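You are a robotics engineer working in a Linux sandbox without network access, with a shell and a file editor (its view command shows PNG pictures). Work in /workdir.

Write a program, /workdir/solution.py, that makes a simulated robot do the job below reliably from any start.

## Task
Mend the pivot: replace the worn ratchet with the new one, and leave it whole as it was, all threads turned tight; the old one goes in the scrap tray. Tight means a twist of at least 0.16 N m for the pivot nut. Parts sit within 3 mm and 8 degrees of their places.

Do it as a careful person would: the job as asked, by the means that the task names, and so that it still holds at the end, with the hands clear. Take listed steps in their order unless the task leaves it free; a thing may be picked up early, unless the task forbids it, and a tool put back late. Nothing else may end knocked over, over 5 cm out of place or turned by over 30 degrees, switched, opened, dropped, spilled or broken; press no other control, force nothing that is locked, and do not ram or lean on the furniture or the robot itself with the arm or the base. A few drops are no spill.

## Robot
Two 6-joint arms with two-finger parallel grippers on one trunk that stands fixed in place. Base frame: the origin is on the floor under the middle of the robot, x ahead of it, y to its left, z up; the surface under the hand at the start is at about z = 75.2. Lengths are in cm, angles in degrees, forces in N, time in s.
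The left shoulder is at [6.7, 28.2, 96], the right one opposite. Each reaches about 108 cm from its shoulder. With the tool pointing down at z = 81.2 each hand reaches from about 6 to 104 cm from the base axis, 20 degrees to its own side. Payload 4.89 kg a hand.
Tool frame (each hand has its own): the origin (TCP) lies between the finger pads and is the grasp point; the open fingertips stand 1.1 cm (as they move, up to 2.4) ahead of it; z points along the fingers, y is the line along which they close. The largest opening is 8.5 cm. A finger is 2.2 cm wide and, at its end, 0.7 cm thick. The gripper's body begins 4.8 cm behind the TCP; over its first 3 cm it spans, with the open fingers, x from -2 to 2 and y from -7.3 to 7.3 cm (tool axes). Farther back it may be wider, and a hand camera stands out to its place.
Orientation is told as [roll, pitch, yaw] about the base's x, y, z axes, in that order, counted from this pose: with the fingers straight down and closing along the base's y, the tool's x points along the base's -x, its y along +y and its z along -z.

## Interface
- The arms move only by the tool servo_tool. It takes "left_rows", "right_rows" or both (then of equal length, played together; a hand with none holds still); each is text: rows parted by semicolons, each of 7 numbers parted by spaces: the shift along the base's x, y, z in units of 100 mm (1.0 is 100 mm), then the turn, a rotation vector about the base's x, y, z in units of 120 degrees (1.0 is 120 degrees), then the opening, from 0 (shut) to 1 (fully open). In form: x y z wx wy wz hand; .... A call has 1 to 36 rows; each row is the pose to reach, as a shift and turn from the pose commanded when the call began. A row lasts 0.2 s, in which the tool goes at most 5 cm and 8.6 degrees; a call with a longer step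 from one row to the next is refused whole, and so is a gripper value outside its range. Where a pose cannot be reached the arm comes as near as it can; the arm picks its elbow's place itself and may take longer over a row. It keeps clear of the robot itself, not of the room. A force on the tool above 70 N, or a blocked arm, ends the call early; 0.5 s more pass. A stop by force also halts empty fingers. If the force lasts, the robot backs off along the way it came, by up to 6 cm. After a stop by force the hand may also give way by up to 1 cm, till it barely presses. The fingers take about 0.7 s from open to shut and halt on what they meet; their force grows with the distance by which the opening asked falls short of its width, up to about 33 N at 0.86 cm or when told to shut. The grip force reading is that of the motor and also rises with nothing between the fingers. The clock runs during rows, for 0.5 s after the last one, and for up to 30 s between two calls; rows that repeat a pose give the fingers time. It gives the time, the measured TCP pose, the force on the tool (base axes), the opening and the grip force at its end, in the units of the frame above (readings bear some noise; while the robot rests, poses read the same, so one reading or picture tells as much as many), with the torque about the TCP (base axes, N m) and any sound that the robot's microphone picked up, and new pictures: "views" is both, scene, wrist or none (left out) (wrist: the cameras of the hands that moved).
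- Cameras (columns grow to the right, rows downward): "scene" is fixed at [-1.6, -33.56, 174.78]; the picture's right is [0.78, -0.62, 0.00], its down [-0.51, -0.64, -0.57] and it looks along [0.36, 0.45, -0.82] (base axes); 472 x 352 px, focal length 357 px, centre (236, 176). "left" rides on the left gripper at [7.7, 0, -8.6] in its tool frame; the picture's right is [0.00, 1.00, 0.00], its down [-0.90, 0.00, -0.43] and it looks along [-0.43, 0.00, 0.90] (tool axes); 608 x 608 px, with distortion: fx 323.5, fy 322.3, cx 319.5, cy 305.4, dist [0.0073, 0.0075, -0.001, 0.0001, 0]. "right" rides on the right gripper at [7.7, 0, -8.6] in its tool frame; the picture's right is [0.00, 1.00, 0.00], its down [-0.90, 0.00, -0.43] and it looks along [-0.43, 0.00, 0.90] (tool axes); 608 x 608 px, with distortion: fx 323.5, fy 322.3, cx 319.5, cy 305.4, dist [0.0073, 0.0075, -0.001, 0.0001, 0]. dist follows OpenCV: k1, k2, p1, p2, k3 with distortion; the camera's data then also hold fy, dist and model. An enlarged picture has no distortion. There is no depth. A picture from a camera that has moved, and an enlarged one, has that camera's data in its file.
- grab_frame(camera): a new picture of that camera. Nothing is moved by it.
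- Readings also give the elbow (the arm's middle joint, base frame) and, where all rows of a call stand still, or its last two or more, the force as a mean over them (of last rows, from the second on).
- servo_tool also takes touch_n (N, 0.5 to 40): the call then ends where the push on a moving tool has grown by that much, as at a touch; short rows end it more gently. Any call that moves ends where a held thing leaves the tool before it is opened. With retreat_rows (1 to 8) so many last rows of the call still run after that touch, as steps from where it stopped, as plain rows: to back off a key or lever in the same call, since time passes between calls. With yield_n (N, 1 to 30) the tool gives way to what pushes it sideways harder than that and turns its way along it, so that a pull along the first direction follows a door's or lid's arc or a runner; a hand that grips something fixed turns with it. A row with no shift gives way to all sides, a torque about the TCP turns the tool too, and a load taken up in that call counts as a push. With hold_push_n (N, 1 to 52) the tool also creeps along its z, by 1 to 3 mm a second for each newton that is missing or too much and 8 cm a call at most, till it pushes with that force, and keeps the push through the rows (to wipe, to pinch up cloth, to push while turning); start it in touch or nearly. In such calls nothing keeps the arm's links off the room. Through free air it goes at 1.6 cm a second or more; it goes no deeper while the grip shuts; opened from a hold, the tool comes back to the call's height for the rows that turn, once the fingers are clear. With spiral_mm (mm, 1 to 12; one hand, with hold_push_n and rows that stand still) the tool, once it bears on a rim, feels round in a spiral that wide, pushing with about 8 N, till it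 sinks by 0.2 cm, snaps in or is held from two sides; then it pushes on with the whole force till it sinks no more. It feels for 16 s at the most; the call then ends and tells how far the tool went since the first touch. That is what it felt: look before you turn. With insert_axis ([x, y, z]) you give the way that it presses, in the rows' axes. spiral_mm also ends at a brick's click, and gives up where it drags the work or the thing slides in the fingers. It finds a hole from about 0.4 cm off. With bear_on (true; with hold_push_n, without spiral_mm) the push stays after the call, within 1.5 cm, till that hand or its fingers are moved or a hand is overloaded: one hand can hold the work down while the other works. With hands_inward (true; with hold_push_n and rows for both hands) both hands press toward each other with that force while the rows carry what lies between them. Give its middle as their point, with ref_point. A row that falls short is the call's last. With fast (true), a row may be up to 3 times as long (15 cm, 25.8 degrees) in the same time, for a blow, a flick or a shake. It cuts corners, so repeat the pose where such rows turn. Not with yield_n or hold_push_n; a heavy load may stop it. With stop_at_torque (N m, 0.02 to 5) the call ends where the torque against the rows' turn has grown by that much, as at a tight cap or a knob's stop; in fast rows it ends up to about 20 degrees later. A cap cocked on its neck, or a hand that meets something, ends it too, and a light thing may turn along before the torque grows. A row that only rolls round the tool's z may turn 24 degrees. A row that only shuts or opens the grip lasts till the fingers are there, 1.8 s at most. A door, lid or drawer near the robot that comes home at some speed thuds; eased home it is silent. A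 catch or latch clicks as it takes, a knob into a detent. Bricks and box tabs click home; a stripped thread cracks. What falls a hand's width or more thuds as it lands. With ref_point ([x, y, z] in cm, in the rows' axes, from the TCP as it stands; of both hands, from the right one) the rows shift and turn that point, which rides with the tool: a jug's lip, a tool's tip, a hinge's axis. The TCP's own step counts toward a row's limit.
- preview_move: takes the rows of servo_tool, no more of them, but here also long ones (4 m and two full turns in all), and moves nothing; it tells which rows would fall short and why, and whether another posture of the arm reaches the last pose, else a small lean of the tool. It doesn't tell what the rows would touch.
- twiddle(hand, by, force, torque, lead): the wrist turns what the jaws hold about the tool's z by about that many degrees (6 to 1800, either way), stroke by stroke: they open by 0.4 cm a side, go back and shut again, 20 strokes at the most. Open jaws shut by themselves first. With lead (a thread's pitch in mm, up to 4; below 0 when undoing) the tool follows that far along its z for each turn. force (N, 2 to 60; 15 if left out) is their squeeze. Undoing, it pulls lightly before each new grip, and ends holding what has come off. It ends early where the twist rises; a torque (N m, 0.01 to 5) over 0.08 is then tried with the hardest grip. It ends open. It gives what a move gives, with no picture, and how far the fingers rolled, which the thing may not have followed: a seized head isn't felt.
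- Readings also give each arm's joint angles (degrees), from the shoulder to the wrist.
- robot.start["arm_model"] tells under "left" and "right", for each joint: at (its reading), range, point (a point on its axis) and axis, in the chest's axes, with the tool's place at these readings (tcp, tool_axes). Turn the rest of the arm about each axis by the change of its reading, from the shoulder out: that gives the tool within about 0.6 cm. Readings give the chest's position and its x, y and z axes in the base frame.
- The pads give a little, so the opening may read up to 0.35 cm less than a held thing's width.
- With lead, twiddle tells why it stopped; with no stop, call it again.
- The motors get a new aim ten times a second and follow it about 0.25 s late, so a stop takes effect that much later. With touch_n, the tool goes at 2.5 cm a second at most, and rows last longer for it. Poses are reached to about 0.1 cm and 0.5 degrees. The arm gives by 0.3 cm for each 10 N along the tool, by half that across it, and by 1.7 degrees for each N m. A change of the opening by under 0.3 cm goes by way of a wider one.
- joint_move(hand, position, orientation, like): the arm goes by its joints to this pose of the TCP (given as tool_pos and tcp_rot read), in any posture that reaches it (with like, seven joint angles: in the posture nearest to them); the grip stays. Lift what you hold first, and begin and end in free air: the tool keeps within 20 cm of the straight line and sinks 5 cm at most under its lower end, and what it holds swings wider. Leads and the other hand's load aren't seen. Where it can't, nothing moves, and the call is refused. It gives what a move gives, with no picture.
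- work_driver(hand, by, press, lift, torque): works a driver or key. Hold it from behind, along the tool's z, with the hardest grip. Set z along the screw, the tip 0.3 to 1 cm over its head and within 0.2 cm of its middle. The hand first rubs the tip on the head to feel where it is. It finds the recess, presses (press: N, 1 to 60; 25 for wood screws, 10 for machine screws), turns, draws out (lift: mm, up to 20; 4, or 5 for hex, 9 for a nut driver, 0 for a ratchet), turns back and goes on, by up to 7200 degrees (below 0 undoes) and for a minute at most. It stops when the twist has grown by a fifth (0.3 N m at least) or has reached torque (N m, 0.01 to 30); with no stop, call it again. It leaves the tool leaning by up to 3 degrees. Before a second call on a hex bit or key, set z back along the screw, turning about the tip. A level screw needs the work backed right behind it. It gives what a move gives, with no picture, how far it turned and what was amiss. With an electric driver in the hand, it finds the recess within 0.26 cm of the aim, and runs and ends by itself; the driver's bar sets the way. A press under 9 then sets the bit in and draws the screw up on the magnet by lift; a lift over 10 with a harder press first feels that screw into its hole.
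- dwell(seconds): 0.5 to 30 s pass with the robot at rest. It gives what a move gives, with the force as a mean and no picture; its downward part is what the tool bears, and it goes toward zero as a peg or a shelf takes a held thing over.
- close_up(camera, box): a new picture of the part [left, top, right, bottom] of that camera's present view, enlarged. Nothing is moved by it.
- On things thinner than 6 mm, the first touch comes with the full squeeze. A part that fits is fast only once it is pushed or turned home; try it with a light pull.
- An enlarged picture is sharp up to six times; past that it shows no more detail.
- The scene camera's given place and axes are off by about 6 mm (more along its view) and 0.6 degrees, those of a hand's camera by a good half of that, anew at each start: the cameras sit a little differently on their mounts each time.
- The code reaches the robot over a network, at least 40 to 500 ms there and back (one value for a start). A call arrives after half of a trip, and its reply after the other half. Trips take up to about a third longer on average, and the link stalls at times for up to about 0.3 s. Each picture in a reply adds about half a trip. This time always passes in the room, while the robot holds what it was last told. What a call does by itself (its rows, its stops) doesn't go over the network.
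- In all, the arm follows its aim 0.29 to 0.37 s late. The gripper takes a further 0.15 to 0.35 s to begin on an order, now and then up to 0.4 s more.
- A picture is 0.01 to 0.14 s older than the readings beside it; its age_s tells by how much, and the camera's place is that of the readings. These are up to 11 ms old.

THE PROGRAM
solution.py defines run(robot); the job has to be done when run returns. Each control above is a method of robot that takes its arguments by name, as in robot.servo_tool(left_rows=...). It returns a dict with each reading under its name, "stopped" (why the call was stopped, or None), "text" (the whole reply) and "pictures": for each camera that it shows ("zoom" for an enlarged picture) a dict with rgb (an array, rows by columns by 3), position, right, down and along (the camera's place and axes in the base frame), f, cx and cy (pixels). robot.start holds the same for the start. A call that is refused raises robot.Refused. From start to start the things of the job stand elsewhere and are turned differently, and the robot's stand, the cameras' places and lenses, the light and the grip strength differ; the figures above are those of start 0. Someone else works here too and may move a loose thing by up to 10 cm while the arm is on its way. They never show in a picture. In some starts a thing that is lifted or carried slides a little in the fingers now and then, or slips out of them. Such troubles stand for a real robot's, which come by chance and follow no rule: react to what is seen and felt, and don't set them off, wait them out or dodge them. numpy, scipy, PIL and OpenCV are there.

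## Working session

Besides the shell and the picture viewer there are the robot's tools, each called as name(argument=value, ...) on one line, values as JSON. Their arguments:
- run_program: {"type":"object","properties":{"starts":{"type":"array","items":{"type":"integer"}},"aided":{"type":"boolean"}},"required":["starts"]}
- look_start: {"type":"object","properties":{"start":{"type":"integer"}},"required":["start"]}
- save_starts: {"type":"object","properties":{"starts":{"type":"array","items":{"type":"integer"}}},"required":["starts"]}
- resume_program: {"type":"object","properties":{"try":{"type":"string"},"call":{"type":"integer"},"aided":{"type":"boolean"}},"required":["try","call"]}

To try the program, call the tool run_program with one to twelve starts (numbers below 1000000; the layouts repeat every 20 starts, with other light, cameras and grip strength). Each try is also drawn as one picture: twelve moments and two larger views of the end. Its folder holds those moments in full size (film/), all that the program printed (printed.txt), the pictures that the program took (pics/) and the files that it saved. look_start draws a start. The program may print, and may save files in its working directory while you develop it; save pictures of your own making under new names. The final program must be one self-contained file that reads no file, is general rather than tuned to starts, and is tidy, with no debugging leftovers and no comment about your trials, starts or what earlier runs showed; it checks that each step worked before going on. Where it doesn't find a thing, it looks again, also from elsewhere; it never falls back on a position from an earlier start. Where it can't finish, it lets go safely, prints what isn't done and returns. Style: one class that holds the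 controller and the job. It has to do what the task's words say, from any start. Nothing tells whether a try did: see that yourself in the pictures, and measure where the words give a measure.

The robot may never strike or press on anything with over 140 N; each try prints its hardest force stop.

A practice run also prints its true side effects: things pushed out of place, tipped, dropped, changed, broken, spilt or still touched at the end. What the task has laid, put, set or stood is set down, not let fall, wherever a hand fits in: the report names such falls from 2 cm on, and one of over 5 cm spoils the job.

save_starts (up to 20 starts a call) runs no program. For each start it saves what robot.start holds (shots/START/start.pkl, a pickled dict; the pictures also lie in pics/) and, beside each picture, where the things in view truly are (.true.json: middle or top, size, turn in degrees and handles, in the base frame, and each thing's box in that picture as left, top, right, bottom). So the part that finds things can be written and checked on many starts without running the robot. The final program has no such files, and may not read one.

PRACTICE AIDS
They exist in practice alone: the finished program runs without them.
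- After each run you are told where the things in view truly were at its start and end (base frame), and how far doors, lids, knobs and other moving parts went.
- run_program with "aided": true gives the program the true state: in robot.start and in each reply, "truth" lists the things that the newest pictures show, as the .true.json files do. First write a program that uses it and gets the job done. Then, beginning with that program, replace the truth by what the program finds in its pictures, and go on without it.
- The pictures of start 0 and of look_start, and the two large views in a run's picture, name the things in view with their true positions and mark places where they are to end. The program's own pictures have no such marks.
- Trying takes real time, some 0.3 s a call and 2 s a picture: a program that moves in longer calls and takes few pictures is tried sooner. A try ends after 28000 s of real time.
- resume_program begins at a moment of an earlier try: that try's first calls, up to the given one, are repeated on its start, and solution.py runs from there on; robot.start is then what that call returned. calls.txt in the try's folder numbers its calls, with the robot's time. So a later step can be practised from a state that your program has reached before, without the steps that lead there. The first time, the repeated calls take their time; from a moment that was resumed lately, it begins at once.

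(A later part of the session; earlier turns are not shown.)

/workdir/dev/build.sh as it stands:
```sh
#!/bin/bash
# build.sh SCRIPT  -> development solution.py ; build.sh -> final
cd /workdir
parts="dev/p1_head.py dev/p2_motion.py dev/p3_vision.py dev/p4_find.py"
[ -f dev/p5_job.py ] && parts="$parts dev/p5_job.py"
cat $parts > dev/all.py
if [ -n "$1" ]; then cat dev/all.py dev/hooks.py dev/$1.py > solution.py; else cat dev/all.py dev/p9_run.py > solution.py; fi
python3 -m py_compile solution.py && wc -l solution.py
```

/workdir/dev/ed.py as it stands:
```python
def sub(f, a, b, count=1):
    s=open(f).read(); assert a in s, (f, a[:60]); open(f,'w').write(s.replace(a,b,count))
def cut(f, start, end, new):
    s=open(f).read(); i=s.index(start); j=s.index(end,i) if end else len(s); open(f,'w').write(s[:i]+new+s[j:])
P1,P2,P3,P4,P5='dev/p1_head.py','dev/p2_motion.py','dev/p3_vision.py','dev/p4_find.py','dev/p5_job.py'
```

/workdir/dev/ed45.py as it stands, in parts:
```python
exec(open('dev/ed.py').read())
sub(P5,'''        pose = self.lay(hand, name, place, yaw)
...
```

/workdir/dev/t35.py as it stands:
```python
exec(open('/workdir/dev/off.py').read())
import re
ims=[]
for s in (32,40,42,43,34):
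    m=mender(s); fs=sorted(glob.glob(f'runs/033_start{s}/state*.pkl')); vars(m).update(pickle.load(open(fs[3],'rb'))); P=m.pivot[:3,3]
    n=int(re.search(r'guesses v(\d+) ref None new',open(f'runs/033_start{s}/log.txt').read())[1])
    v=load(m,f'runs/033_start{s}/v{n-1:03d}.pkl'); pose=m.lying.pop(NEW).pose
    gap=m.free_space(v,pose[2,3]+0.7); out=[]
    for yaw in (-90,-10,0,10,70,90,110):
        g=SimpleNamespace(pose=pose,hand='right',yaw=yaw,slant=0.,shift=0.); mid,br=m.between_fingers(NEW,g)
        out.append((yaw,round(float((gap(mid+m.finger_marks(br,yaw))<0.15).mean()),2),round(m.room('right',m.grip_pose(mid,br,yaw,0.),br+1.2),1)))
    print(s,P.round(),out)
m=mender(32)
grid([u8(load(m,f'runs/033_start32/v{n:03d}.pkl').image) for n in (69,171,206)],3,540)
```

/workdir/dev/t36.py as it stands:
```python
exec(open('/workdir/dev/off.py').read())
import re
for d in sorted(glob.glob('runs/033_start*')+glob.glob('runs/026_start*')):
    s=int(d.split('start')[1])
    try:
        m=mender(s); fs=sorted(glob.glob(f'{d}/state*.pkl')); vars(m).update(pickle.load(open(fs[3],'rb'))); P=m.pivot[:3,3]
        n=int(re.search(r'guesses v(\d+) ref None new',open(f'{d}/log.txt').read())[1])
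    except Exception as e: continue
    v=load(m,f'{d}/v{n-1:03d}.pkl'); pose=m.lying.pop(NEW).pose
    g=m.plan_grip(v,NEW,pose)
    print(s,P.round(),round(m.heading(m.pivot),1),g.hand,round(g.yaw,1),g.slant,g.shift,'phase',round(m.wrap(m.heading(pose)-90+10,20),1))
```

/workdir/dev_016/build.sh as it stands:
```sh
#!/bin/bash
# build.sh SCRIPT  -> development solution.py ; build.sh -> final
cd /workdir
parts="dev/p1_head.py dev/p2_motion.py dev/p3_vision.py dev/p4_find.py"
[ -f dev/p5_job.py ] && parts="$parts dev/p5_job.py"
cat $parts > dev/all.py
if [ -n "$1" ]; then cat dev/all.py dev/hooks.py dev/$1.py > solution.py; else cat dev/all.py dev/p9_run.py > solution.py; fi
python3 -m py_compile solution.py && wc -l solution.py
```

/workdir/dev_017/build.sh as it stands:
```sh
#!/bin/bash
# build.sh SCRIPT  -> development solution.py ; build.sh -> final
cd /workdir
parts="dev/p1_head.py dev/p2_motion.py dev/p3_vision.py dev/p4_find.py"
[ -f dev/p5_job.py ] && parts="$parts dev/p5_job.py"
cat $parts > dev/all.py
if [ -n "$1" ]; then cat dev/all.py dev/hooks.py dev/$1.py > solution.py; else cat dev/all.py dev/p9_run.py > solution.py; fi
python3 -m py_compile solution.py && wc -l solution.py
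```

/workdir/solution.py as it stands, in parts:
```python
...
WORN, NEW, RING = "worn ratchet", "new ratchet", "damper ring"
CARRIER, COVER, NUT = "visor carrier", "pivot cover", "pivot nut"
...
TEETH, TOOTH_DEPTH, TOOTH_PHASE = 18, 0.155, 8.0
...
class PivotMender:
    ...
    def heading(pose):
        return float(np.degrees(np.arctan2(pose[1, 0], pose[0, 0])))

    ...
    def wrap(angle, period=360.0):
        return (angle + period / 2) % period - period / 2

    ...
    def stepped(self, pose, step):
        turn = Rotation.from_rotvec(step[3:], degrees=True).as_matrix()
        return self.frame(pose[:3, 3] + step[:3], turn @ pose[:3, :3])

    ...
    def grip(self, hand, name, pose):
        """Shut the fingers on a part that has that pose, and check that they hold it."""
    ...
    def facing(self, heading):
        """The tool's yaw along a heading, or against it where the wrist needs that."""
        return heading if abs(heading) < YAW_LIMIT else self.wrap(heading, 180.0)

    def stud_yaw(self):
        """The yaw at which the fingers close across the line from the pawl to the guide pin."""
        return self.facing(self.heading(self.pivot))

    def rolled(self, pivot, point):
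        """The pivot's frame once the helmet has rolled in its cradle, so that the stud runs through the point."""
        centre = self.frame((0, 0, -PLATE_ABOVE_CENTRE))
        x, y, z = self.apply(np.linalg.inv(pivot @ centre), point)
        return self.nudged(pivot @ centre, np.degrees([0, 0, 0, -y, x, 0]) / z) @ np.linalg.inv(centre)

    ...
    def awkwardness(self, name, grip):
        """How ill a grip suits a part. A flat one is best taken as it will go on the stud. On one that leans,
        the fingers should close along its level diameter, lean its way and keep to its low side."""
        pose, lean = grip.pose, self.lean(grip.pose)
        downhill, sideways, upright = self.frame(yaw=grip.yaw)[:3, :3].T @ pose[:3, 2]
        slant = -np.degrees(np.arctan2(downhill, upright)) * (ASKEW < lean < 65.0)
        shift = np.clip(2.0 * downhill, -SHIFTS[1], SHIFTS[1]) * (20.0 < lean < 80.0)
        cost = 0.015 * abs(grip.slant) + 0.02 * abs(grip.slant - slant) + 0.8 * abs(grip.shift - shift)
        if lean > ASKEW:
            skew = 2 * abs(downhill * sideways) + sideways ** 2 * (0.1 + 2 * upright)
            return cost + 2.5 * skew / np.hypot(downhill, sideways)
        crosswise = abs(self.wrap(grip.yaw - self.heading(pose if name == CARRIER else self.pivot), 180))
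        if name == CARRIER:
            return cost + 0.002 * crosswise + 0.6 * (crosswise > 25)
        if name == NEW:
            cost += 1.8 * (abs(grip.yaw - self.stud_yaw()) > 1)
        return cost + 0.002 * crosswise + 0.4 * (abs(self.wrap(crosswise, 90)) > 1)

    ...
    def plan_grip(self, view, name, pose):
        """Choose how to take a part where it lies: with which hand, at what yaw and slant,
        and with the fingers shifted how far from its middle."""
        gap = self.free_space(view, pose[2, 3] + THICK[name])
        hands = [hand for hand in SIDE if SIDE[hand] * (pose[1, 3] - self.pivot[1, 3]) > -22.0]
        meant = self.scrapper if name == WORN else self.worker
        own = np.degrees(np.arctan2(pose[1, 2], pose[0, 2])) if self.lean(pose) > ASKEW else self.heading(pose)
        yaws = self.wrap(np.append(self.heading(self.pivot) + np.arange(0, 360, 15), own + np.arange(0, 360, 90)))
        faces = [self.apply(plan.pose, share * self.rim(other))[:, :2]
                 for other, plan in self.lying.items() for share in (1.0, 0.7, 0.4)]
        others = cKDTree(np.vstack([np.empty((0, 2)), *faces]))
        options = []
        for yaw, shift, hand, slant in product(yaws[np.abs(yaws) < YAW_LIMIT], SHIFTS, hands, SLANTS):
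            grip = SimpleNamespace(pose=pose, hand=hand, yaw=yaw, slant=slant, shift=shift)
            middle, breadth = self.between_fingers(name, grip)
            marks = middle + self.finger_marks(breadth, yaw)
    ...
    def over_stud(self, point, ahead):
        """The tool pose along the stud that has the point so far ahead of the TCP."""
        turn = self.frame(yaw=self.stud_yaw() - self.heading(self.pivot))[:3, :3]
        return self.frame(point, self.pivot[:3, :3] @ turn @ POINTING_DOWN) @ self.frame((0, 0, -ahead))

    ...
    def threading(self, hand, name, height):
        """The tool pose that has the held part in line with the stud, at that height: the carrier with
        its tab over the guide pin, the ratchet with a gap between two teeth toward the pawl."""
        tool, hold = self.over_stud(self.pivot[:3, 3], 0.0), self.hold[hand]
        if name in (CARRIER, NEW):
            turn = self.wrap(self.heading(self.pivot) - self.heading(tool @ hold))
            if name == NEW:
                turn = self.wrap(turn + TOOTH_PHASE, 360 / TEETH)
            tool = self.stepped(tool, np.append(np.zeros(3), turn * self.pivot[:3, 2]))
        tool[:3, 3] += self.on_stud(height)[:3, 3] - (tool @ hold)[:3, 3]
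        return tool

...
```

View /workdir/runs/044_start71/film.png

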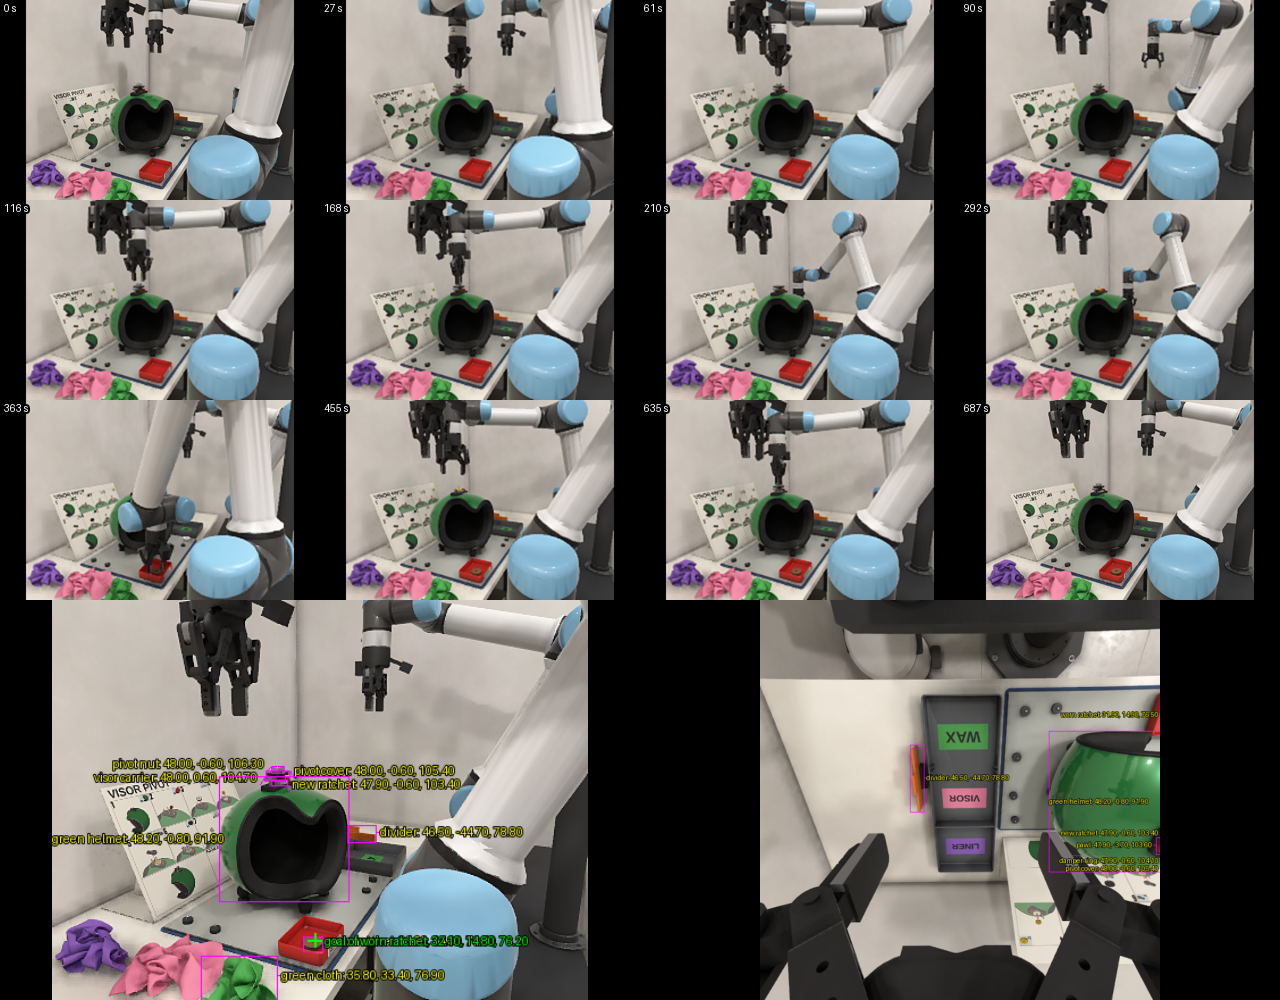

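```bash
cd /workdir && for s in 77 71 69 73; do ls runs/044_start$s/pics | grep png | sed -n '33,100p' | tr '\n' ' '; echo; echo; done; sed -n 246,254p runs/044_start68/calls.txt; cat > dev/g.py <<'E'
import cv2,sys,glob,numpy as np
def show(items,cols,size):
    ims=[]
    for d,i in items:
        f=sorted(glob.glob(f'runs/{d}/pics/*.png'))[i]
        im=cv2.resize(cv2.imread(f),(size,size),interpolation=cv2.INTER_AREA); cv2.putText(im,d[-2:]+' '+f.split('/')[-1][:3],(4,18),0,.6,(0,0,255),2); ims.append(im)
    ims+=[np.zeros_like(ims[0])]*(-len(ims)%cols)
    cv2.imwrite('v/a.png',np.vstack([np.hstack(ims[r:r+cols]) for r in range(0,len(ims),cols)]))
E
python3 -c "
exec(open('dev/g.py').read())
show([('044_start68',i) for i in (56,57,58,59,62,63)]+[('044_start77',i) for i in (56,57,58,59,62,63)]+[('044_start77',i) for i in range(67,73)]+[('044_start71',i) for i in (47,51,52,53,54,70)],6,250)"
```

```text
084_zoom.png 088_right.png 091_zoom.png 140_zoom.png 144_right.png 146_zoom.png 159_zoom.png 163_right.png 165_zoom.png 178_zoom.png 181_right.png 183_zoom.png 196_zoom.png 200_left.png 203_zoom.png 215_zoom.png 218_left.png 221_zoom.png 225_zoom.png 227_zoom.png 235_zoom.png 241_zoom.png 243_zoom.png 247_zoom.png 249_zoom.png 256_right.png 257_zoom.png 259_zoom.png 263_zoom.png 266_zoom.png 268_zoom.png 276_zoom.png 282_zoom.png 284_zoom.png 287_zoom.png 290_zoom.png 297_zoom.png 317_zoom.png 320_zoom.png 321_zoom.png 330_zoom.png 333_zoom.png 336_zoom.png 339_zoom.png 346_zoom.png 353_zoom.png 355_zoom.png 359_zoom.png 361_zoom.png 368_zoom.png 374_zoom.png 377_zoom.png 380_zoom.png 382_zoom.png 389_zoom.png 403_zoom.png 

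085_zoom.png 089_right.png 091_zoom.png 141_zoom.png 145_right.png 147_zoom.png 160_zoom.png 164_right.png 166_zoom.png 179_zoom.png 182_right.png 184_zoom.png 197_zoom.png 201_left.png 203_zoom.png 216_zoom.png 219_left.png 222_zoom.png 225_zoom.png 228_zoom.png 235_zoom.png 243_zoom.png 245_zoom.png 248_zoom.png 250_zoom.png 258_zoom.png 264_zoom.png 267_zoom.png 270_zoom.png 272_zoom.png 280_zoom.png 286_zoom.png 288_zoom.png 291_zoom.png 294_zoom.png 301_zoom.png 307_zoom.png 309_zoom.png 313_zoom.png 315_zoom.png 322_zoom.png 336_zoom.png 

087_zoom.png 091_right.png 093_zoom.png 145_right.png 146_zoom.png 148_zoom.png 151_right.png 154_zoom.png 166_zoom.png 170_right.png 172_zoom.png 185_zoom.png 188_right.png 190_zoom.png 203_zoom.png 207_left.png 209_zoom.png 222_zoom.png 225_left.png 228_zoom.png 231_zoom.png 234_zoom.png 241_zoom.png 249_zoom.png 251_zoom.png 254_zoom.png 256_zoom.png 264_zoom.png 270_zoom.png 273_zoom.png 276_zoom.png 278_zoom.png 286_zoom.png 292_zoom.png 294_zoom.png 297_zoom.png 299_zoom.png 307_zoom.png 313_zoom.png 316_zoom.png 319_zoom.png 321_zoom.png 328_zoom.png 342_zoom.png 

089_zoom.png 093_right.png 095_zoom.png 147_zoom.png 151_right.png 153_zoom.png 166_zoom.png 169_right.png 171_zoom.png 184_zoom.png 187_right.png 190_zoom.png 202_zoom.png 207_left.png 209_zoom.png 221_zoom.png 224_left.png 228_zoom.png 231_zoom.png 233_zoom.png 241_zoom.png 247_zoom.png 249_zoom.png 253_zoom.png 255_zoom.png 257_zoom.png 260_right.png 261_zoom.png 263_zoom.png 266_zoom.png 270_zoom.png 272_zoom.png 279_zoom.png 287_zoom.png 289_zoom.png 292_zoom.png 294_zoom.png 302_zoom.png 308_zoom.png 310_zoom.png 314_zoom.png 316_zoom.png 323_zoom.png 330_zoom.png 332_zoom.png 335_zoom.png 337_zoom.png 344_zoom.png 358_zoom.png 

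246 478.7 s close_up
247 480.6 s servo_tool
248 483.0 s servo_tool
249 484.7 s servo_tool
250 486.3 s servo_tool
251 489.4 s servo_tool
252 491.0 s servo_tool
253 491.1 s grab_frame
254 491.5 s close_up
```

View /workdir/v/a.png

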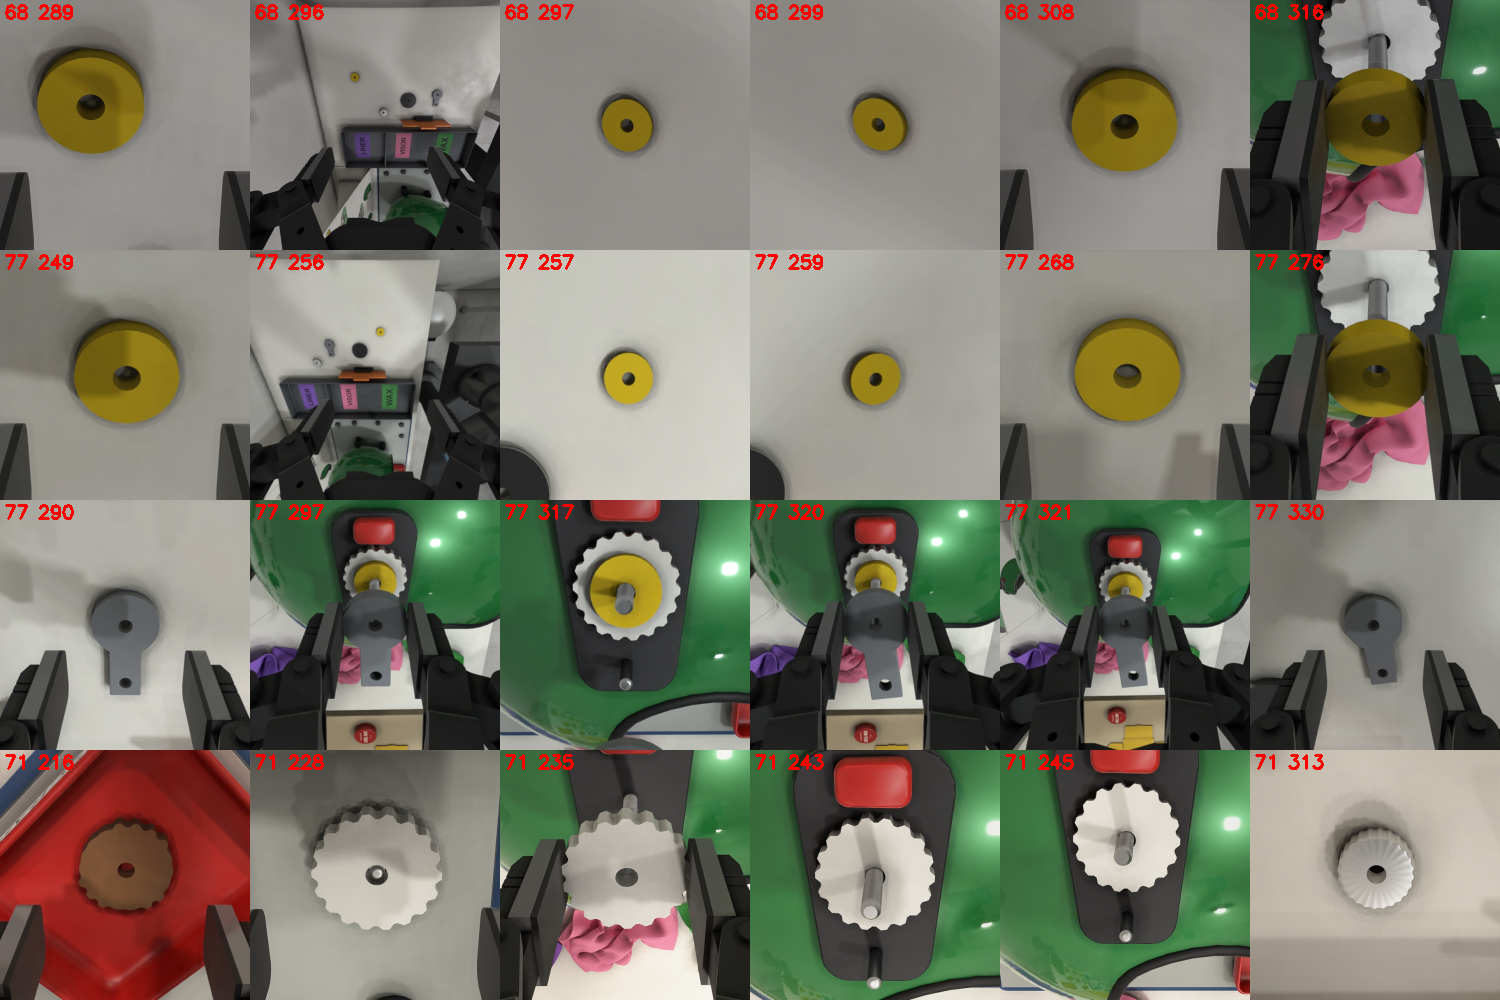

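```bash
cd /workdir && python3 - <<'E'
exec(open('dev/ed.py').read())
sub(P4,'''    def rolled(self, pivot, point):''','''    def seated_heading(self, name):
        """The heading of a part in its place. The ratchet has a gap between two teeth toward the pawl."""
        return self.heading(self.pivot) + TOOTH_PHASE * (name == NEW)

    def rolled(self, pivot, point):''')
sub(P4,'''        crosswise = abs(self.wrap(grip.yaw - self.heading(pose if name == CARRIER else self.pivot), 180))
''','''        heading = self.heading(pose) if name == CARRIER else self.seated_heading(name)
        crosswise = abs(self.wrap(grip.yaw - heading, 180))
''')
sub(P4,'''cost += 1.8 * (abs(grip.yaw - self.stud_yaw()) > 1)''','''cost += 1.8 * (abs(grip.yaw - self.facing(heading)) > 1)''')
sub(P4,'''        yaws = self.wrap(np.append(self.heading(self.pivot) + np.arange(0, 360, 15), own + np.arange(0, 360, 90)))''',
'''        yaws = self.wrap(np.append(self.seated_heading(name) + np.arange(0, 360, 15), own + np.arange(0, 360, 90)))''')
cut(P5,'''        """The tool pose that has the held part in line with the stud, at that height: the carrier with''','''            tool = self.stepped(tool, np.append(np.zeros(3), turn''',
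'''        """The tool pose that has the held part in line with the stud, at that height and turned as it is to sit."""
        tool, hold = self.over_stud(self.pivot[:3, 3], 0.0), self.hold[hand]
        if name in (CARRIER, NEW):
            period = 360 / TEETH if name == NEW else 360
            in_fingers = self.wrap(self.heading(tool @ hold) - self.heading(self.pivot), period)
            turn = self.seated_heading(name) - self.heading(self.pivot) - in_fingers
''')
E
dev/build.sh && diff solution.py dev/final_044.py; awk 'length>120' solution.py; python3 dev/t36.py; sed -i 's/(-90,-10,0,10,70,90,110)/(-82,8,83,98)/' dev/t35.py; python3 dev/t35.py
```

```text
1670 solution.py
883,886d882
<     def seated_heading(self, name):
<         """The heading of a part in its place. The ratchet has a gap between two teeth toward the pawl."""
<         return self.heading(self.pivot) + TOOTH_PHASE * (name == NEW)
< 
1137,1138c1133
<         heading = self.heading(pose) if name == CARRIER else self.seated_heading(name)
<         crosswise = abs(self.wrap(grip.yaw - heading, 180))
---
>         crosswise = abs(self.wrap(grip.yaw - self.heading(pose if name == CARRIER else self.pivot), 180))
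1142c1137
<             cost += 1.8 * (abs(grip.yaw - self.facing(heading)) > 1)
---
>             cost += 1.8 * (abs(grip.yaw - self.stud_yaw()) > 1)
1160c1155
<         yaws = self.wrap(np.append(self.seated_heading(name) + np.arange(0, 360, 15), own + np.arange(0, 360, 90)))
---
>         yaws = self.wrap(np.append(self.heading(self.pivot) + np.arange(0, 360, 15), own + np.arange(0, 360, 90)))
1521c1516,1517
<         """The tool pose that has the held part in line with the stud, at that height and turned as it is to sit."""
---
>         """The tool pose that has the held part in line with the stud, at that height: the carrier with
>         its tab over the guide pin, the ratchet with a gap between two teeth toward the pawl."""
1524,1526c1520,1522
<             period = 360 / TEETH if name == NEW else 360
<             in_fingers = self.wrap(self.heading(tool @ hold) - self.heading(self.pivot), period)
<             turn = self.seated_heading(name) - self.heading(self.pivot) - in_fingers
---
>             turn = self.wrap(self.heading(self.pivot) - self.heading(tool @ hold))
>             if name == NEW:
>                 turn = self.wrap(turn + TOOTH_PHASE, 360 / TEETH)
32 [ 48.  -1. 103.] 89.4 right 97.4 0.0 0.0 phase -2.1
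33 [ 48.  -1. 103.] 89.5 right 97.5 0.0 0.0 phase -2.0
34 [ 48.  -1. 103.] 89.5 right 97.5 0.0 0.0 phase -2.0
35 [ 48.  -1. 103.] 90.4 right 98.4 0.0 0.0 phase -2.0
36 [ 48.  -1. 103.] 89.4 right 97.4 0.0 0.0 phase -2.0
37 [ 48.  -1. 103.] 90.7 right 98.7 0.0 0.0 phase -2.1
38 [ 48.  -0. 103.] 90.3 right 98.3 0.0 0.0 phase -2.0
39 [ 48.  -1. 103.] 91.2 right 99.2 0.0 0.0 phase -2.0
40 [ 43.   4. 103.] 90.4 right 98.4 0.0 0.0 phase -2.0
41 [ 48.  -1. 103.] 89.4 right 97.4 0.0 0.0 phase -2.0
42 [ 48. -11. 103.] 89.9 right 97.9 0.0 0.0 phase -2.2
43 [ 43.  -0. 103.] 90.6 right 98.6 0.0 0.0 phase -2.1
32 [ 48.  -1. 103.] [(-82, 0.22, 0.9), (8, 0.11, 1.8), (83, 0.28, 3.3), (98, 0.22, 2.9)]
40 [ 43.   4. 103.] [(-82, 0.17, 1.2), (8, 0.0, 1.9), (83, 0.22, 3.2), (98, 0.17, 2.8)]
42 [ 48. -11. 103.] [(-82, 0.17, 1.0), (8, 0.06, 1.8), (83, 0.22, 3.2), (98, 0.17, 2.8)]
43 [ 43.  -0. 103.] [(-82, 0.22, 1.2), (8, 0.0, 1.8), (83, 0.28, 3.1), (98, 0.22, 2.7)]
34 [ 48.  -1. 103.] [(-82, 0.17, 1.0), (8, 0.06, 1.9), (83, 0.22, 3.4), (98, 0.17, 3.0)]
```

run_program(starts=[80,81,82,83,84,85,86,87,88,89,90,91])

```text
start 80: the program ran to its end; ended at 756 s after 340 calls; force stops 0; side effects: none; picture: runs/045_start80/film.png
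truly, at the start (base frame, cm): new ratchet middle [26.0, -14.0, 76.9], turned -90.0 degrees; visor carrier middle [42.9, 5.6, 104.7], turned -90.0 degrees; pivot cover middle [42.9, 4.4, 105.4], turned -90.0 degrees; pawl middle [42.9, 1.4, 103.6], turned -90.0 degrees; pivot nut middle [42.9, 4.5, 106.3], turned -90.0 degrees; worn ratchet middle [42.9, 4.4, 103.4], turned -90.0 degrees; scrap tray top [27.1, 19.8, 76.2], turned -90.0 degrees; green helmet middle [43.2, 4.2, 91.9], turned -90.0 degrees
truly, at the end (base frame, cm): new ratchet middle [43.0, 4.4, 103.4], turned -91.0 degrees; visor carrier middle [43.0, 5.6, 104.7], turned -91.0 degrees; pivot cover middle [43.0, 4.3, 105.4], turned -91.0 degrees; pawl middle [42.9, 1.3, 103.6], turned -91.0 degrees; pivot nut middle [43.0, 4.3, 106.3], turned 85.0 degrees; worn ratchet middle [26.9, 19.9, 76.5], turned 134.0 degrees; scrap tray top [27.1, 19.8, 76.2], turned -90.0 degrees; divider middle [41.5, -39.7, 78.8], turned 0.0 degrees; green helmet middle [43.2, 4.1, 91.9], turned -91.0 degrees; green cloth middle [30.8, 38.4, 76.9]; pink cloth middle [46.1, 36.2, 76.4]
The nut holds a twist of 0.31 N m.
Done: the new ratchet is in, the nut is tight, and the worn ratchet is in the tray.

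start 81: the program ran to its end; ended at 796 s after 370 calls; force stops 0; side effects: none; picture: runs/045_start81/film.png
truly, at the start (base frame, cm): new ratchet middle [31.0, -19.0, 76.9], turned -90.0 degrees; visor carrier middle [47.9, 0.6, 104.7], turned -90.0 degrees; pivot cover middle [47.9, -0.6, 105.4], turned -90.0 degrees; pawl middle [47.9, -3.6, 103.6], turned -90.0 degrees; pivot nut middle [47.9, -0.5, 106.3], turned -90.0 degrees; worn ratchet middle [47.9, -0.6, 103.4], turned -90.0 degrees; scrap tray top [32.1, 14.8, 76.2], turned -90.0 degrees; green helmet middle [48.2, -0.8, 91.9], turned -90.0 degrees
truly, at the end (base frame, cm): new ratchet middle [47.9, -0.7, 103.4], turned -90.0 degrees; visor carrier middle [48.0, 0.6, 104.7], turned -90.0 degrees; pivot cover middle [48.0, -0.6, 105.4], turned -88.0 degrees; pawl middle [47.9, -3.6, 103.6], turned -90.0 degrees; pivot nut middle [47.9, -0.6, 106.3], turned 87.0 degrees; worn ratchet middle [32.1, 14.8, 76.5], turned 135.0 degrees; scrap tray top [32.1, 14.8, 76.2], turned -90.0 degrees; green cloth middle [35.8, 33.4, 76.9]; green helmet middle [48.2, -0.8, 91.9], turned -90.0 degrees; divider middle [46.5, -44.7, 78.8], turned 0.0 degrees
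Trying again: the fingers did not close on the visor carrier.
The nut holds a twist of 0.32 N m.
Done: the new ratchet is in, the nut is tight, and the worn ratchet is in the tray.

start 82: the program ran to its end; ended at 792 s after 333 calls; force stops 0; side effects: none; picture: runs/045_start82/film.png
truly, at the start (base frame, cm): new ratchet middle [31.0, -29.0, 76.9], turned -90.0 degrees; visor carrier middle [47.9, -9.4, 104.7], turned -90.0 degrees; pivot cover middle [47.9, -10.6, 105.4], turned -90.0 degrees; pawl middle [47.9, -13.6, 103.6], turned -90.0 degrees; pivot nut middle [47.9, -10.5, 106.3], turned -90.0 degrees; worn ratchet middle [47.9, -10.6, 103.4], turned -90.0 degrees; scrap tray top [32.1, 4.8, 76.2], turned -90.0 degrees; green helmet middle [48.2, -10.8, 91.9], turned -90.0 degrees
truly, at the end (base frame, cm): new ratchet middle [48.0, -10.7, 103.4], turned -91.0 degrees; damper ring middle [48.0, -10.7, 104.0], turned -91.0 degrees; visor carrier middle [48.0, -9.5, 104.7], turned -92.0 degrees; pivot cover middle [48.0, -10.6, 105.4], turned -91.0 degrees; pawl middle [47.9, -13.7, 103.6], turned -90.0 degrees; pivot nut middle [48.0, -10.7, 106.3], turned 175.0 degrees; worn ratchet middle [31.8, 4.9, 76.5], turned 126.0 degrees; scrap tray top [32.1, 4.8, 76.2], turned -90.0 degrees; green helmet middle [48.2, -10.8, 91.9], turned -90.0 degrees; green cloth middle [35.8, 23.4, 76.9]
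The nut holds a twist of 0.28 N m.
Done: the new ratchet is in, the nut is tight, and the worn ratchet is in the tray.

start 83: the program ran to its end; ended at 846 s after 402 calls; force stops 0; side effects: none; picture: runs/045_start83/film.png
truly, at the start (base frame, cm): new ratchet middle [26.0, -19.0, 76.9], turned -90.0 degrees; visor carrier middle [42.9, 0.7, 104.7], turned -90.0 degrees; pivot cover middle [42.9, -0.6, 105.4], turned -90.0 degrees; pawl middle [42.9, -3.6, 103.6], turned -90.0 degrees; pivot nut middle [42.9, -0.5, 106.3], turned -90.0 degrees; worn ratchet middle [42.9, -0.6, 103.4], turned -90.0 degrees; scrap tray top [27.1, 14.8, 76.2], turned -90.0 degrees; green helmet middle [43.2, -0.8, 91.9], turned -90.0 degrees
truly, at the end (base frame, cm): new ratchet middle [42.9, -0.7, 103.4], turned -90.0 degrees; visor carrier middle [43.0, 0.5, 104.7], turned -90.0 degrees; pivot cover middle [43.0, -0.8, 105.4], turned -90.0 degrees; pawl middle [42.9, -3.7, 103.5], turned -90.0 degrees; pivot nut middle [43.0, -0.7, 106.3], turned 87.0 degrees; worn ratchet middle [27.0, 14.9, 76.5], turned 135.0 degrees; scrap tray top [27.1, 14.8, 76.2], turned -90.0 degrees; green helmet middle [43.2, -0.8, 91.9], turned -90.0 degrees; green cloth middle [30.8, 33.4, 76.9]; divider middle [41.5, -44.7, 78.8], turned 0.0 degrees; pink cloth middle [46.1, 31.2, 76.4]
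The nut holds a twist of 0.27 N m.
Done: the new ratchet is in, the nut is tight, and the worn ratchet is in the tray.

start 84: the program ran to its end; ended at 720 s after 340 calls; force stops 0; side effects: none; picture: runs/045_start84/film.png
truly, at the start (base frame, cm): new ratchet middle [31.0, -14.0, 76.9], turned -90.0 degrees; visor carrier middle [47.9, 5.7, 104.7], turned -90.0 degrees; pivot cover middle [47.9, 4.4, 105.4], turned -90.0 degrees; pawl middle [47.9, 1.4, 103.6], turned -90.0 degrees; pivot nut middle [47.9, 4.5, 106.3], turned -90.0 degrees; worn ratchet middle [47.9, 4.4, 103.4], turned -90.0 degrees; scrap tray top [32.1, 19.8, 76.2], turned -90.0 degrees; green helmet middle [48.2, 4.2, 91.9], turned -90.0 degrees
truly, at the end (base frame, cm): new ratchet middle [47.9, 4.3, 103.4], turned -90.0 degrees; visor carrier middle [48.0, 5.7, 104.7], turned -91.0 degrees; pivot cover middle [48.0, 4.4, 105.4], turned -78.0 degrees; pawl middle [47.9, 1.4, 103.6], turned -90.0 degrees; pivot nut middle [48.0, 4.4, 106.3], turned 70.0 degrees; worn ratchet middle [31.9, 19.9, 76.5], turned 136.0 degrees; scrap tray top [32.1, 19.8, 76.2], turned -90.0 degrees; green cloth middle [35.7, 38.4, 76.9]; divider middle [46.5, -39.7, 78.8], turned 0.0 degrees; green helmet middle [48.2, 4.2, 91.9], turned -90.0 degrees
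The nut holds a twist of 0.32 N m.
Done: the new ratchet is in, the nut is tight, and the worn ratchet is in the tray.

start 85: the program ran to its end; ended at 731 s after 340 calls; force stops 0; side effects: none; picture: runs/045_start85/film.png
truly, at the start (base frame, cm): new ratchet middle [31.0, -19.0, 76.9], turned -90.0 degrees; visor carrier middle [47.9, 0.6, 104.7], turned -90.0 degrees; pivot cover middle [47.9, -0.6, 105.4], turned -90.0 degrees; pawl middle [47.9, -3.6, 103.6], turned -90.0 degrees; pivot nut middle [47.9, -0.5, 106.3], turned -90.0 degrees; worn ratchet middle [47.9, -0.6, 103.4], turned -90.0 degrees; scrap tray top [32.1, 14.8, 76.2], turned -90.0 degrees; green helmet middle [48.2, -0.8, 91.9], turned -90.0 degrees
truly, at the end (base frame, cm): new ratchet middle [48.1, -0.6, 103.4], turned -90.0 degrees; damper ring middle [48.0, -0.5, 104.0], turned -89.0 degrees; visor carrier middle [48.0, 0.7, 104.6], turned -90.0 degrees; pivot cover middle [48.1, -0.5, 105.4], turned -87.0 degrees; pawl middle [48.1, -3.6, 103.5], turned -89.0 degrees; pivot nut middle [48.1, -0.5, 106.3], turned 94.0 degrees; worn ratchet middle [31.9, 15.2, 76.5], turned 135.0 degrees; scrap tray top [32.1, 14.8, 76.2], turned -90.0 degrees; green cloth middle [35.8, 33.4, 76.9]; green helmet middle [48.2, -0.8, 91.8], turned -89.0 degrees; divider middle [46.5, -44.7, 78.8], turned 0.0 degrees
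The nut holds a twist of 0.27 N m.
Done: the new ratchet is in, the nut is tight, and the worn ratchet is in the tray.

start 86: the program ran to its end; ended at 815 s after 332 calls; force stops 0; side effects: none; picture: runs/045_start86/film.png
truly, at the start (base frame, cm): new ratchet middle [31.0, -29.0, 76.9], turned -90.0 degrees; visor carrier middle [47.9, -9.4, 104.7], turned -90.0 degrees; pivot cover middle [47.9, -10.6, 105.4], turned -90.0 degrees; pawl middle [47.9, -13.6, 103.6], turned -90.0 degrees; pivot nut middle [47.9, -10.5, 106.3], turned -90.0 degrees; worn ratchet middle [47.9, -10.6, 103.4], turned -90.0 degrees; scrap tray top [32.1, 4.8, 76.2], turned -90.0 degrees; green helmet middle [48.2, -10.8, 91.9], turned -90.0 degrees; scrap tray middle [32.1, 4.8, 77.2], turned -90.0 degrees
truly, at the end (base frame, cm): new ratchet middle [48.0, -10.5, 103.4], turned -89.0 degrees; damper ring middle [48.0, -10.6, 104.0], turned -89.0 degrees; visor carrier middle [48.0, -9.3, 104.6], turned -89.0 degrees; pivot cover middle [48.1, -10.5, 105.4], turned -89.0 degrees; pawl middle [48.0, -13.5, 103.6], turned -89.0 degrees; pivot nut middle [48.1, -10.5, 106.3], turned 176.0 degrees; worn ratchet middle [31.9, 4.7, 76.5], turned 134.0 degrees; scrap tray top [32.1, 4.8, 76.2], turned -90.0 degrees; green helmet middle [48.2, -10.8, 91.8], turned -89.0 degrees; green cloth middle [35.8, 23.4, 76.9]
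The nut holds a twist of 0.33 N m.
Done: the new ratchet is in, the nut is tight, and the worn ratchet is in the tray.

start 87: the program ran to its end; ended at 821 s after 351 calls; force stops 0; side effects: none; picture: runs/045_start87/film.png
truly, at the start (base frame, cm): new ratchet middle [26.0, -19.0, 76.9], turned -90.0 degrees; visor carrier middle [42.9, 0.6, 104.7], turned -90.0 degrees; pivot cover middle [42.9, -0.6, 105.4], turned -90.0 degrees; pawl middle [42.9, -3.6, 103.6], turned -90.0 degrees; pivot nut middle [42.9, -0.5, 106.3], turned -90.0 degrees; worn ratchet middle [42.9, -0.6, 103.4], turned -90.0 degrees; scrap tray top [27.1, 14.8, 76.2], turned -90.0 degrees; green helmet middle [43.2, -0.8, 91.9], turned -90.0 degrees
truly, at the end (base frame, cm): new ratchet middle [43.1, -0.7, 103.4], turned -91.0 degrees; visor carrier middle [43.1, 0.6, 104.7], turned -91.0 degrees; pivot cover middle [43.2, -0.7, 105.4], turned -91.0 degrees; pawl middle [43.0, -3.7, 103.5], turned -90.0 degrees; pivot nut middle [43.1, -0.7, 106.3], turned 84.0 degrees; worn ratchet middle [26.9, 14.8, 76.5], turned 134.0 degrees; scrap tray top [27.1, 14.8, 76.2], turned -90.0 degrees; green helmet middle [43.2, -0.8, 91.8], turned -90.0 degrees; green cloth middle [30.8, 33.4, 76.9]; divider middle [41.5, -44.7, 78.8], turned 0.0 degrees; pink cloth middle [46.1, 31.2, 76.4]
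The nut holds a twist of 0.38 N m.
Done: the new ratchet is in, the nut is tight, and the worn ratchet is in the tray.

start 88: the program ran to its end; ended at 817 s after 362 calls; force stops 0; side effects: none; picture: runs/045_start88/film.png
truly, at the start (base frame, cm): new ratchet middle [31.0, -14.0, 76.9], turned -90.0 degrees; visor carrier middle [47.9, 5.6, 104.7], turned -90.0 degrees; pivot cover middle [47.9, 4.4, 105.4], turned -90.0 degrees; pawl middle [47.9, 1.4, 103.6], turned -90.0 degrees; pivot nut middle [47.9, 4.5, 106.3], turned -90.0 degrees; worn ratchet middle [47.9, 4.4, 103.4], turned -90.0 degrees; scrap tray top [32.1, 19.8, 76.2], turned -90.0 degrees; green helmet middle [48.2, 4.2, 91.9], turned -90.0 degrees
truly, at the end (base frame, cm): new ratchet middle [48.0, 4.3, 103.4], turned -90.0 degrees; visor carrier middle [48.0, 5.5, 104.7], turned -91.0 degrees; pivot cover middle [48.0, 4.3, 105.4], turned -82.0 degrees; pawl middle [48.0, 1.2, 103.5], turned -90.0 degrees; pivot nut middle [48.0, 4.3, 106.3], turned 86.0 degrees; worn ratchet middle [32.0, 19.9, 76.5], turned 121.0 degrees; scrap tray top [32.1, 19.8, 76.2], turned -90.0 degrees; divider middle [46.5, -39.7, 78.8], turned 0.0 degrees; green cloth middle [35.8, 38.4, 76.9]; green helmet middle [48.2, 4.2, 91.8], turned -90.0 degrees
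Trying again: a finger met something beside the damper ring.
The nut holds a twist of 0.31 N m.
Done: the new ratchet is in, the nut is tight, and the worn ratchet is in the tray.

start 89: the program ran to its end; ended at 934 s after 413 calls; force stops 0; side effects: none; picture: runs/045_start89/film.png
truly, at the start (base frame, cm): new ratchet middle [31.0, -19.0, 76.9], turned -90.0 degrees; visor carrier middle [47.9, 0.6, 104.7], turned -90.0 degrees; pivot cover middle [47.9, -0.6, 105.4], turned -90.0 degrees; pawl middle [47.9, -3.6, 103.6], turned -90.0 degrees; pivot nut middle [47.9, -0.5, 106.3], turned -90.0 degrees; worn ratchet middle [47.9, -0.6, 103.4], turned -90.0 degrees; scrap tray top [32.1, 14.8, 76.2], turned -90.0 degrees; green helmet middle [48.2, -0.8, 91.9], turned -90.0 degrees
truly, at the end (base frame, cm): new ratchet middle [48.1, -1.5, 103.4], turned -95.0 degrees; damper ring middle [48.1, -1.6, 104.0], turned -94.0 degrees; visor carrier middle [48.2, -0.4, 104.7], turned -94.0 degrees; pivot cover middle [48.2, -1.7, 105.3], turned -95.0 degrees; pawl middle [47.8, -4.5, 103.3], turned -94.0 degrees; pivot nut middle [48.1, -1.7, 106.2], turned 62.0 degrees; worn ratchet middle [32.1, 14.7, 76.5], turned 135.0 degrees; scrap tray top [32.1, 14.8, 76.2], turned -90.0 degrees; green cloth middle [35.8, 33.4, 76.9]; green helmet middle [48.2, -0.8, 91.8], turned -94.0 degrees; divider middle [46.5, -44.7, 78.8], turned 0.0 degrees
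Trying again: stopped in row 1 (right hand): the held thing left the tool; the commanded pose is now the measured one.
Trying again: the pivot nut does not show on the stud.
Trying again: a finger met something beside the pivot nut.
Trying again: stopped in row 12 (right hand): the held thing left the tool; the commanded pose is now the measured one.
The nut holds a twist of 0.36 N m.
Done: the new ratchet is in, the nut is tight, and the worn ratchet is in the tray.

start 90: the program ran to its end; ended at 726 s after 356 calls; force stops 0; side effects: none; picture: runs/045_start90/film.png
truly, at the start (base frame, cm): new ratchet middle [31.0, -14.0, 76.9], turned -90.0 degrees; visor carrier middle [47.9, 5.6, 104.7], turned -90.0 degrees; pivot cover middle [47.9, 4.4, 105.4], turned -90.0 degrees; pawl middle [47.9, 1.4, 103.6], turned -90.0 degrees; pivot nut middle [47.9, 4.5, 106.3], turned -90.0 degrees; worn ratchet middle [47.9, 4.4, 103.4], turned -90.0 degrees; scrap tray top [32.1, 19.8, 76.2], turned -90.0 degrees; green helmet middle [48.2, 4.2, 91.9], turned -90.0 degrees
truly, at the end (base frame, cm): new ratchet middle [48.0, 4.4, 103.4], turned -87.0 degrees; visor carrier middle [48.0, 5.6, 104.6], turned -87.0 degrees; pivot cover middle [48.1, 4.4, 105.3], turned -83.0 degrees; pawl middle [48.2, 1.4, 103.5], turned -87.0 degrees; pivot nut middle [48.1, 4.4, 106.2], turned 51.0 degrees; worn ratchet middle [32.0, 19.8, 76.5], turned 134.0 degrees; scrap tray top [32.1, 19.8, 76.2], turned -90.0 degrees; green cloth middle [35.8, 38.4, 76.9]; divider middle [46.5, -39.7, 78.8], turned 0.0 degrees; green helmet middle [48.2, 4.3, 91.8], turned -87.0 degrees
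The nut holds a twist of 0.26 N m.
Done: the new ratchet is in, the nut is tight, and the worn ratchet is in the tray.

start 91: the program ran to its end; ended at 864 s after 361 calls; force stops 0; side effects: none; picture: runs/045_start91/film.png
truly, at the start (base frame, cm): new ratchet middle [31.0, -19.0, 76.9], turned -90.0 degrees; visor carrier middle [47.9, 0.6, 104.7], turned -90.0 degrees; pivot cover middle [47.9, -0.6, 105.4], turned -90.0 degrees; pawl middle [47.9, -3.6, 103.6], turned -90.0 degrees; pivot nut middle [47.9, -0.5, 106.3], turned -90.0 degrees; worn ratchet middle [47.9, -0.6, 103.4], turned -90.0 degrees; scrap tray top [32.1, 14.8, 76.2], turned -90.0 degrees; green helmet middle [48.2, -0.8, 91.9], turned -90.0 degrees
truly, at the end (base frame, cm): new ratchet middle [47.9, -0.6, 103.4], turned -91.0 degrees; visor carrier middle [48.0, 0.6, 104.7], turned -91.0 degrees; pivot cover middle [47.9, -0.7, 105.4], turned -91.0 degrees; pawl middle [47.9, -3.7, 103.6], turned -90.0 degrees; pivot nut middle [48.0, -0.6, 106.3], turned 84.0 degrees; worn ratchet middle [32.1, 14.9, 76.5], turned 121.0 degrees; scrap tray top [32.1, 14.8, 76.2], turned -90.0 degrees; green cloth middle [35.8, 33.4, 76.9]; green helmet middle [48.2, -0.8, 91.9], turned -90.0 degrees; divider middle [46.5, -44.7, 78.8], turned 0.0 degrees
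Trying again: the visor carrier does not show level between the fingers.
The nut holds a twist of 0.34 N m.
Done: the new ratchet is in, the nut is tight, and the worn ratchet is in the tray.
```

```bash
cd /workdir && cp solution.py dev/final_045.py; ls runs/045_start89/pics | grep png | sed -n '33,100p' | tr '\n' ' '; python3 -c "
exec(open('dev/g.py').read())
n=len(glob.glob('runs/045_start89/pics/*.png'))
show([('045_start89',i) for i in list(range(34,73))+[n-1]],8,190)"
```

```text
088_zoom.png 092_right.png 094_zoom.png 146_right.png 148_zoom.png 150_zoom.png 152_right.png 153_zoom.png 155_zoom.png 159_zoom.png 161_zoom.png 166_zoom.png 169_right.png 170_zoom.png 172_zoom.png 175_zoom.png 177_zoom.png 190_zoom.png 193_right.png 195_zoom.png 208_zoom.png 211_right.png 213_zoom.png 226_zoom.png 229_right.png 231_zoom.png 244_zoom.png 248_left.png 250_zoom.png 262_zoom.png 265_left.png 269_zoom.png 272_zoom.png 274_zoom.png 282_zoom.png 289_zoom.png 292_zoom.png 303_zoom.png 305_zoom.png 308_zoom.png 310_zoom.png 318_zoom.png 325_zoom.png 327_zoom.png 331_zoom.png 333_zoom.png 340_zoom.png 348_zoom.png 350_zoom.png 353_zoom.png 355_zoom.png 363_zoom.png 369_zoom.png 371_zoom.png 374_zoom.png 376_zoom.png 386_right.png 387_zoom.png 389_zoom.png 392_zoom.png 395_zoom.png 397_zoom.png 405_zoom.png 418_zoom.png 
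```

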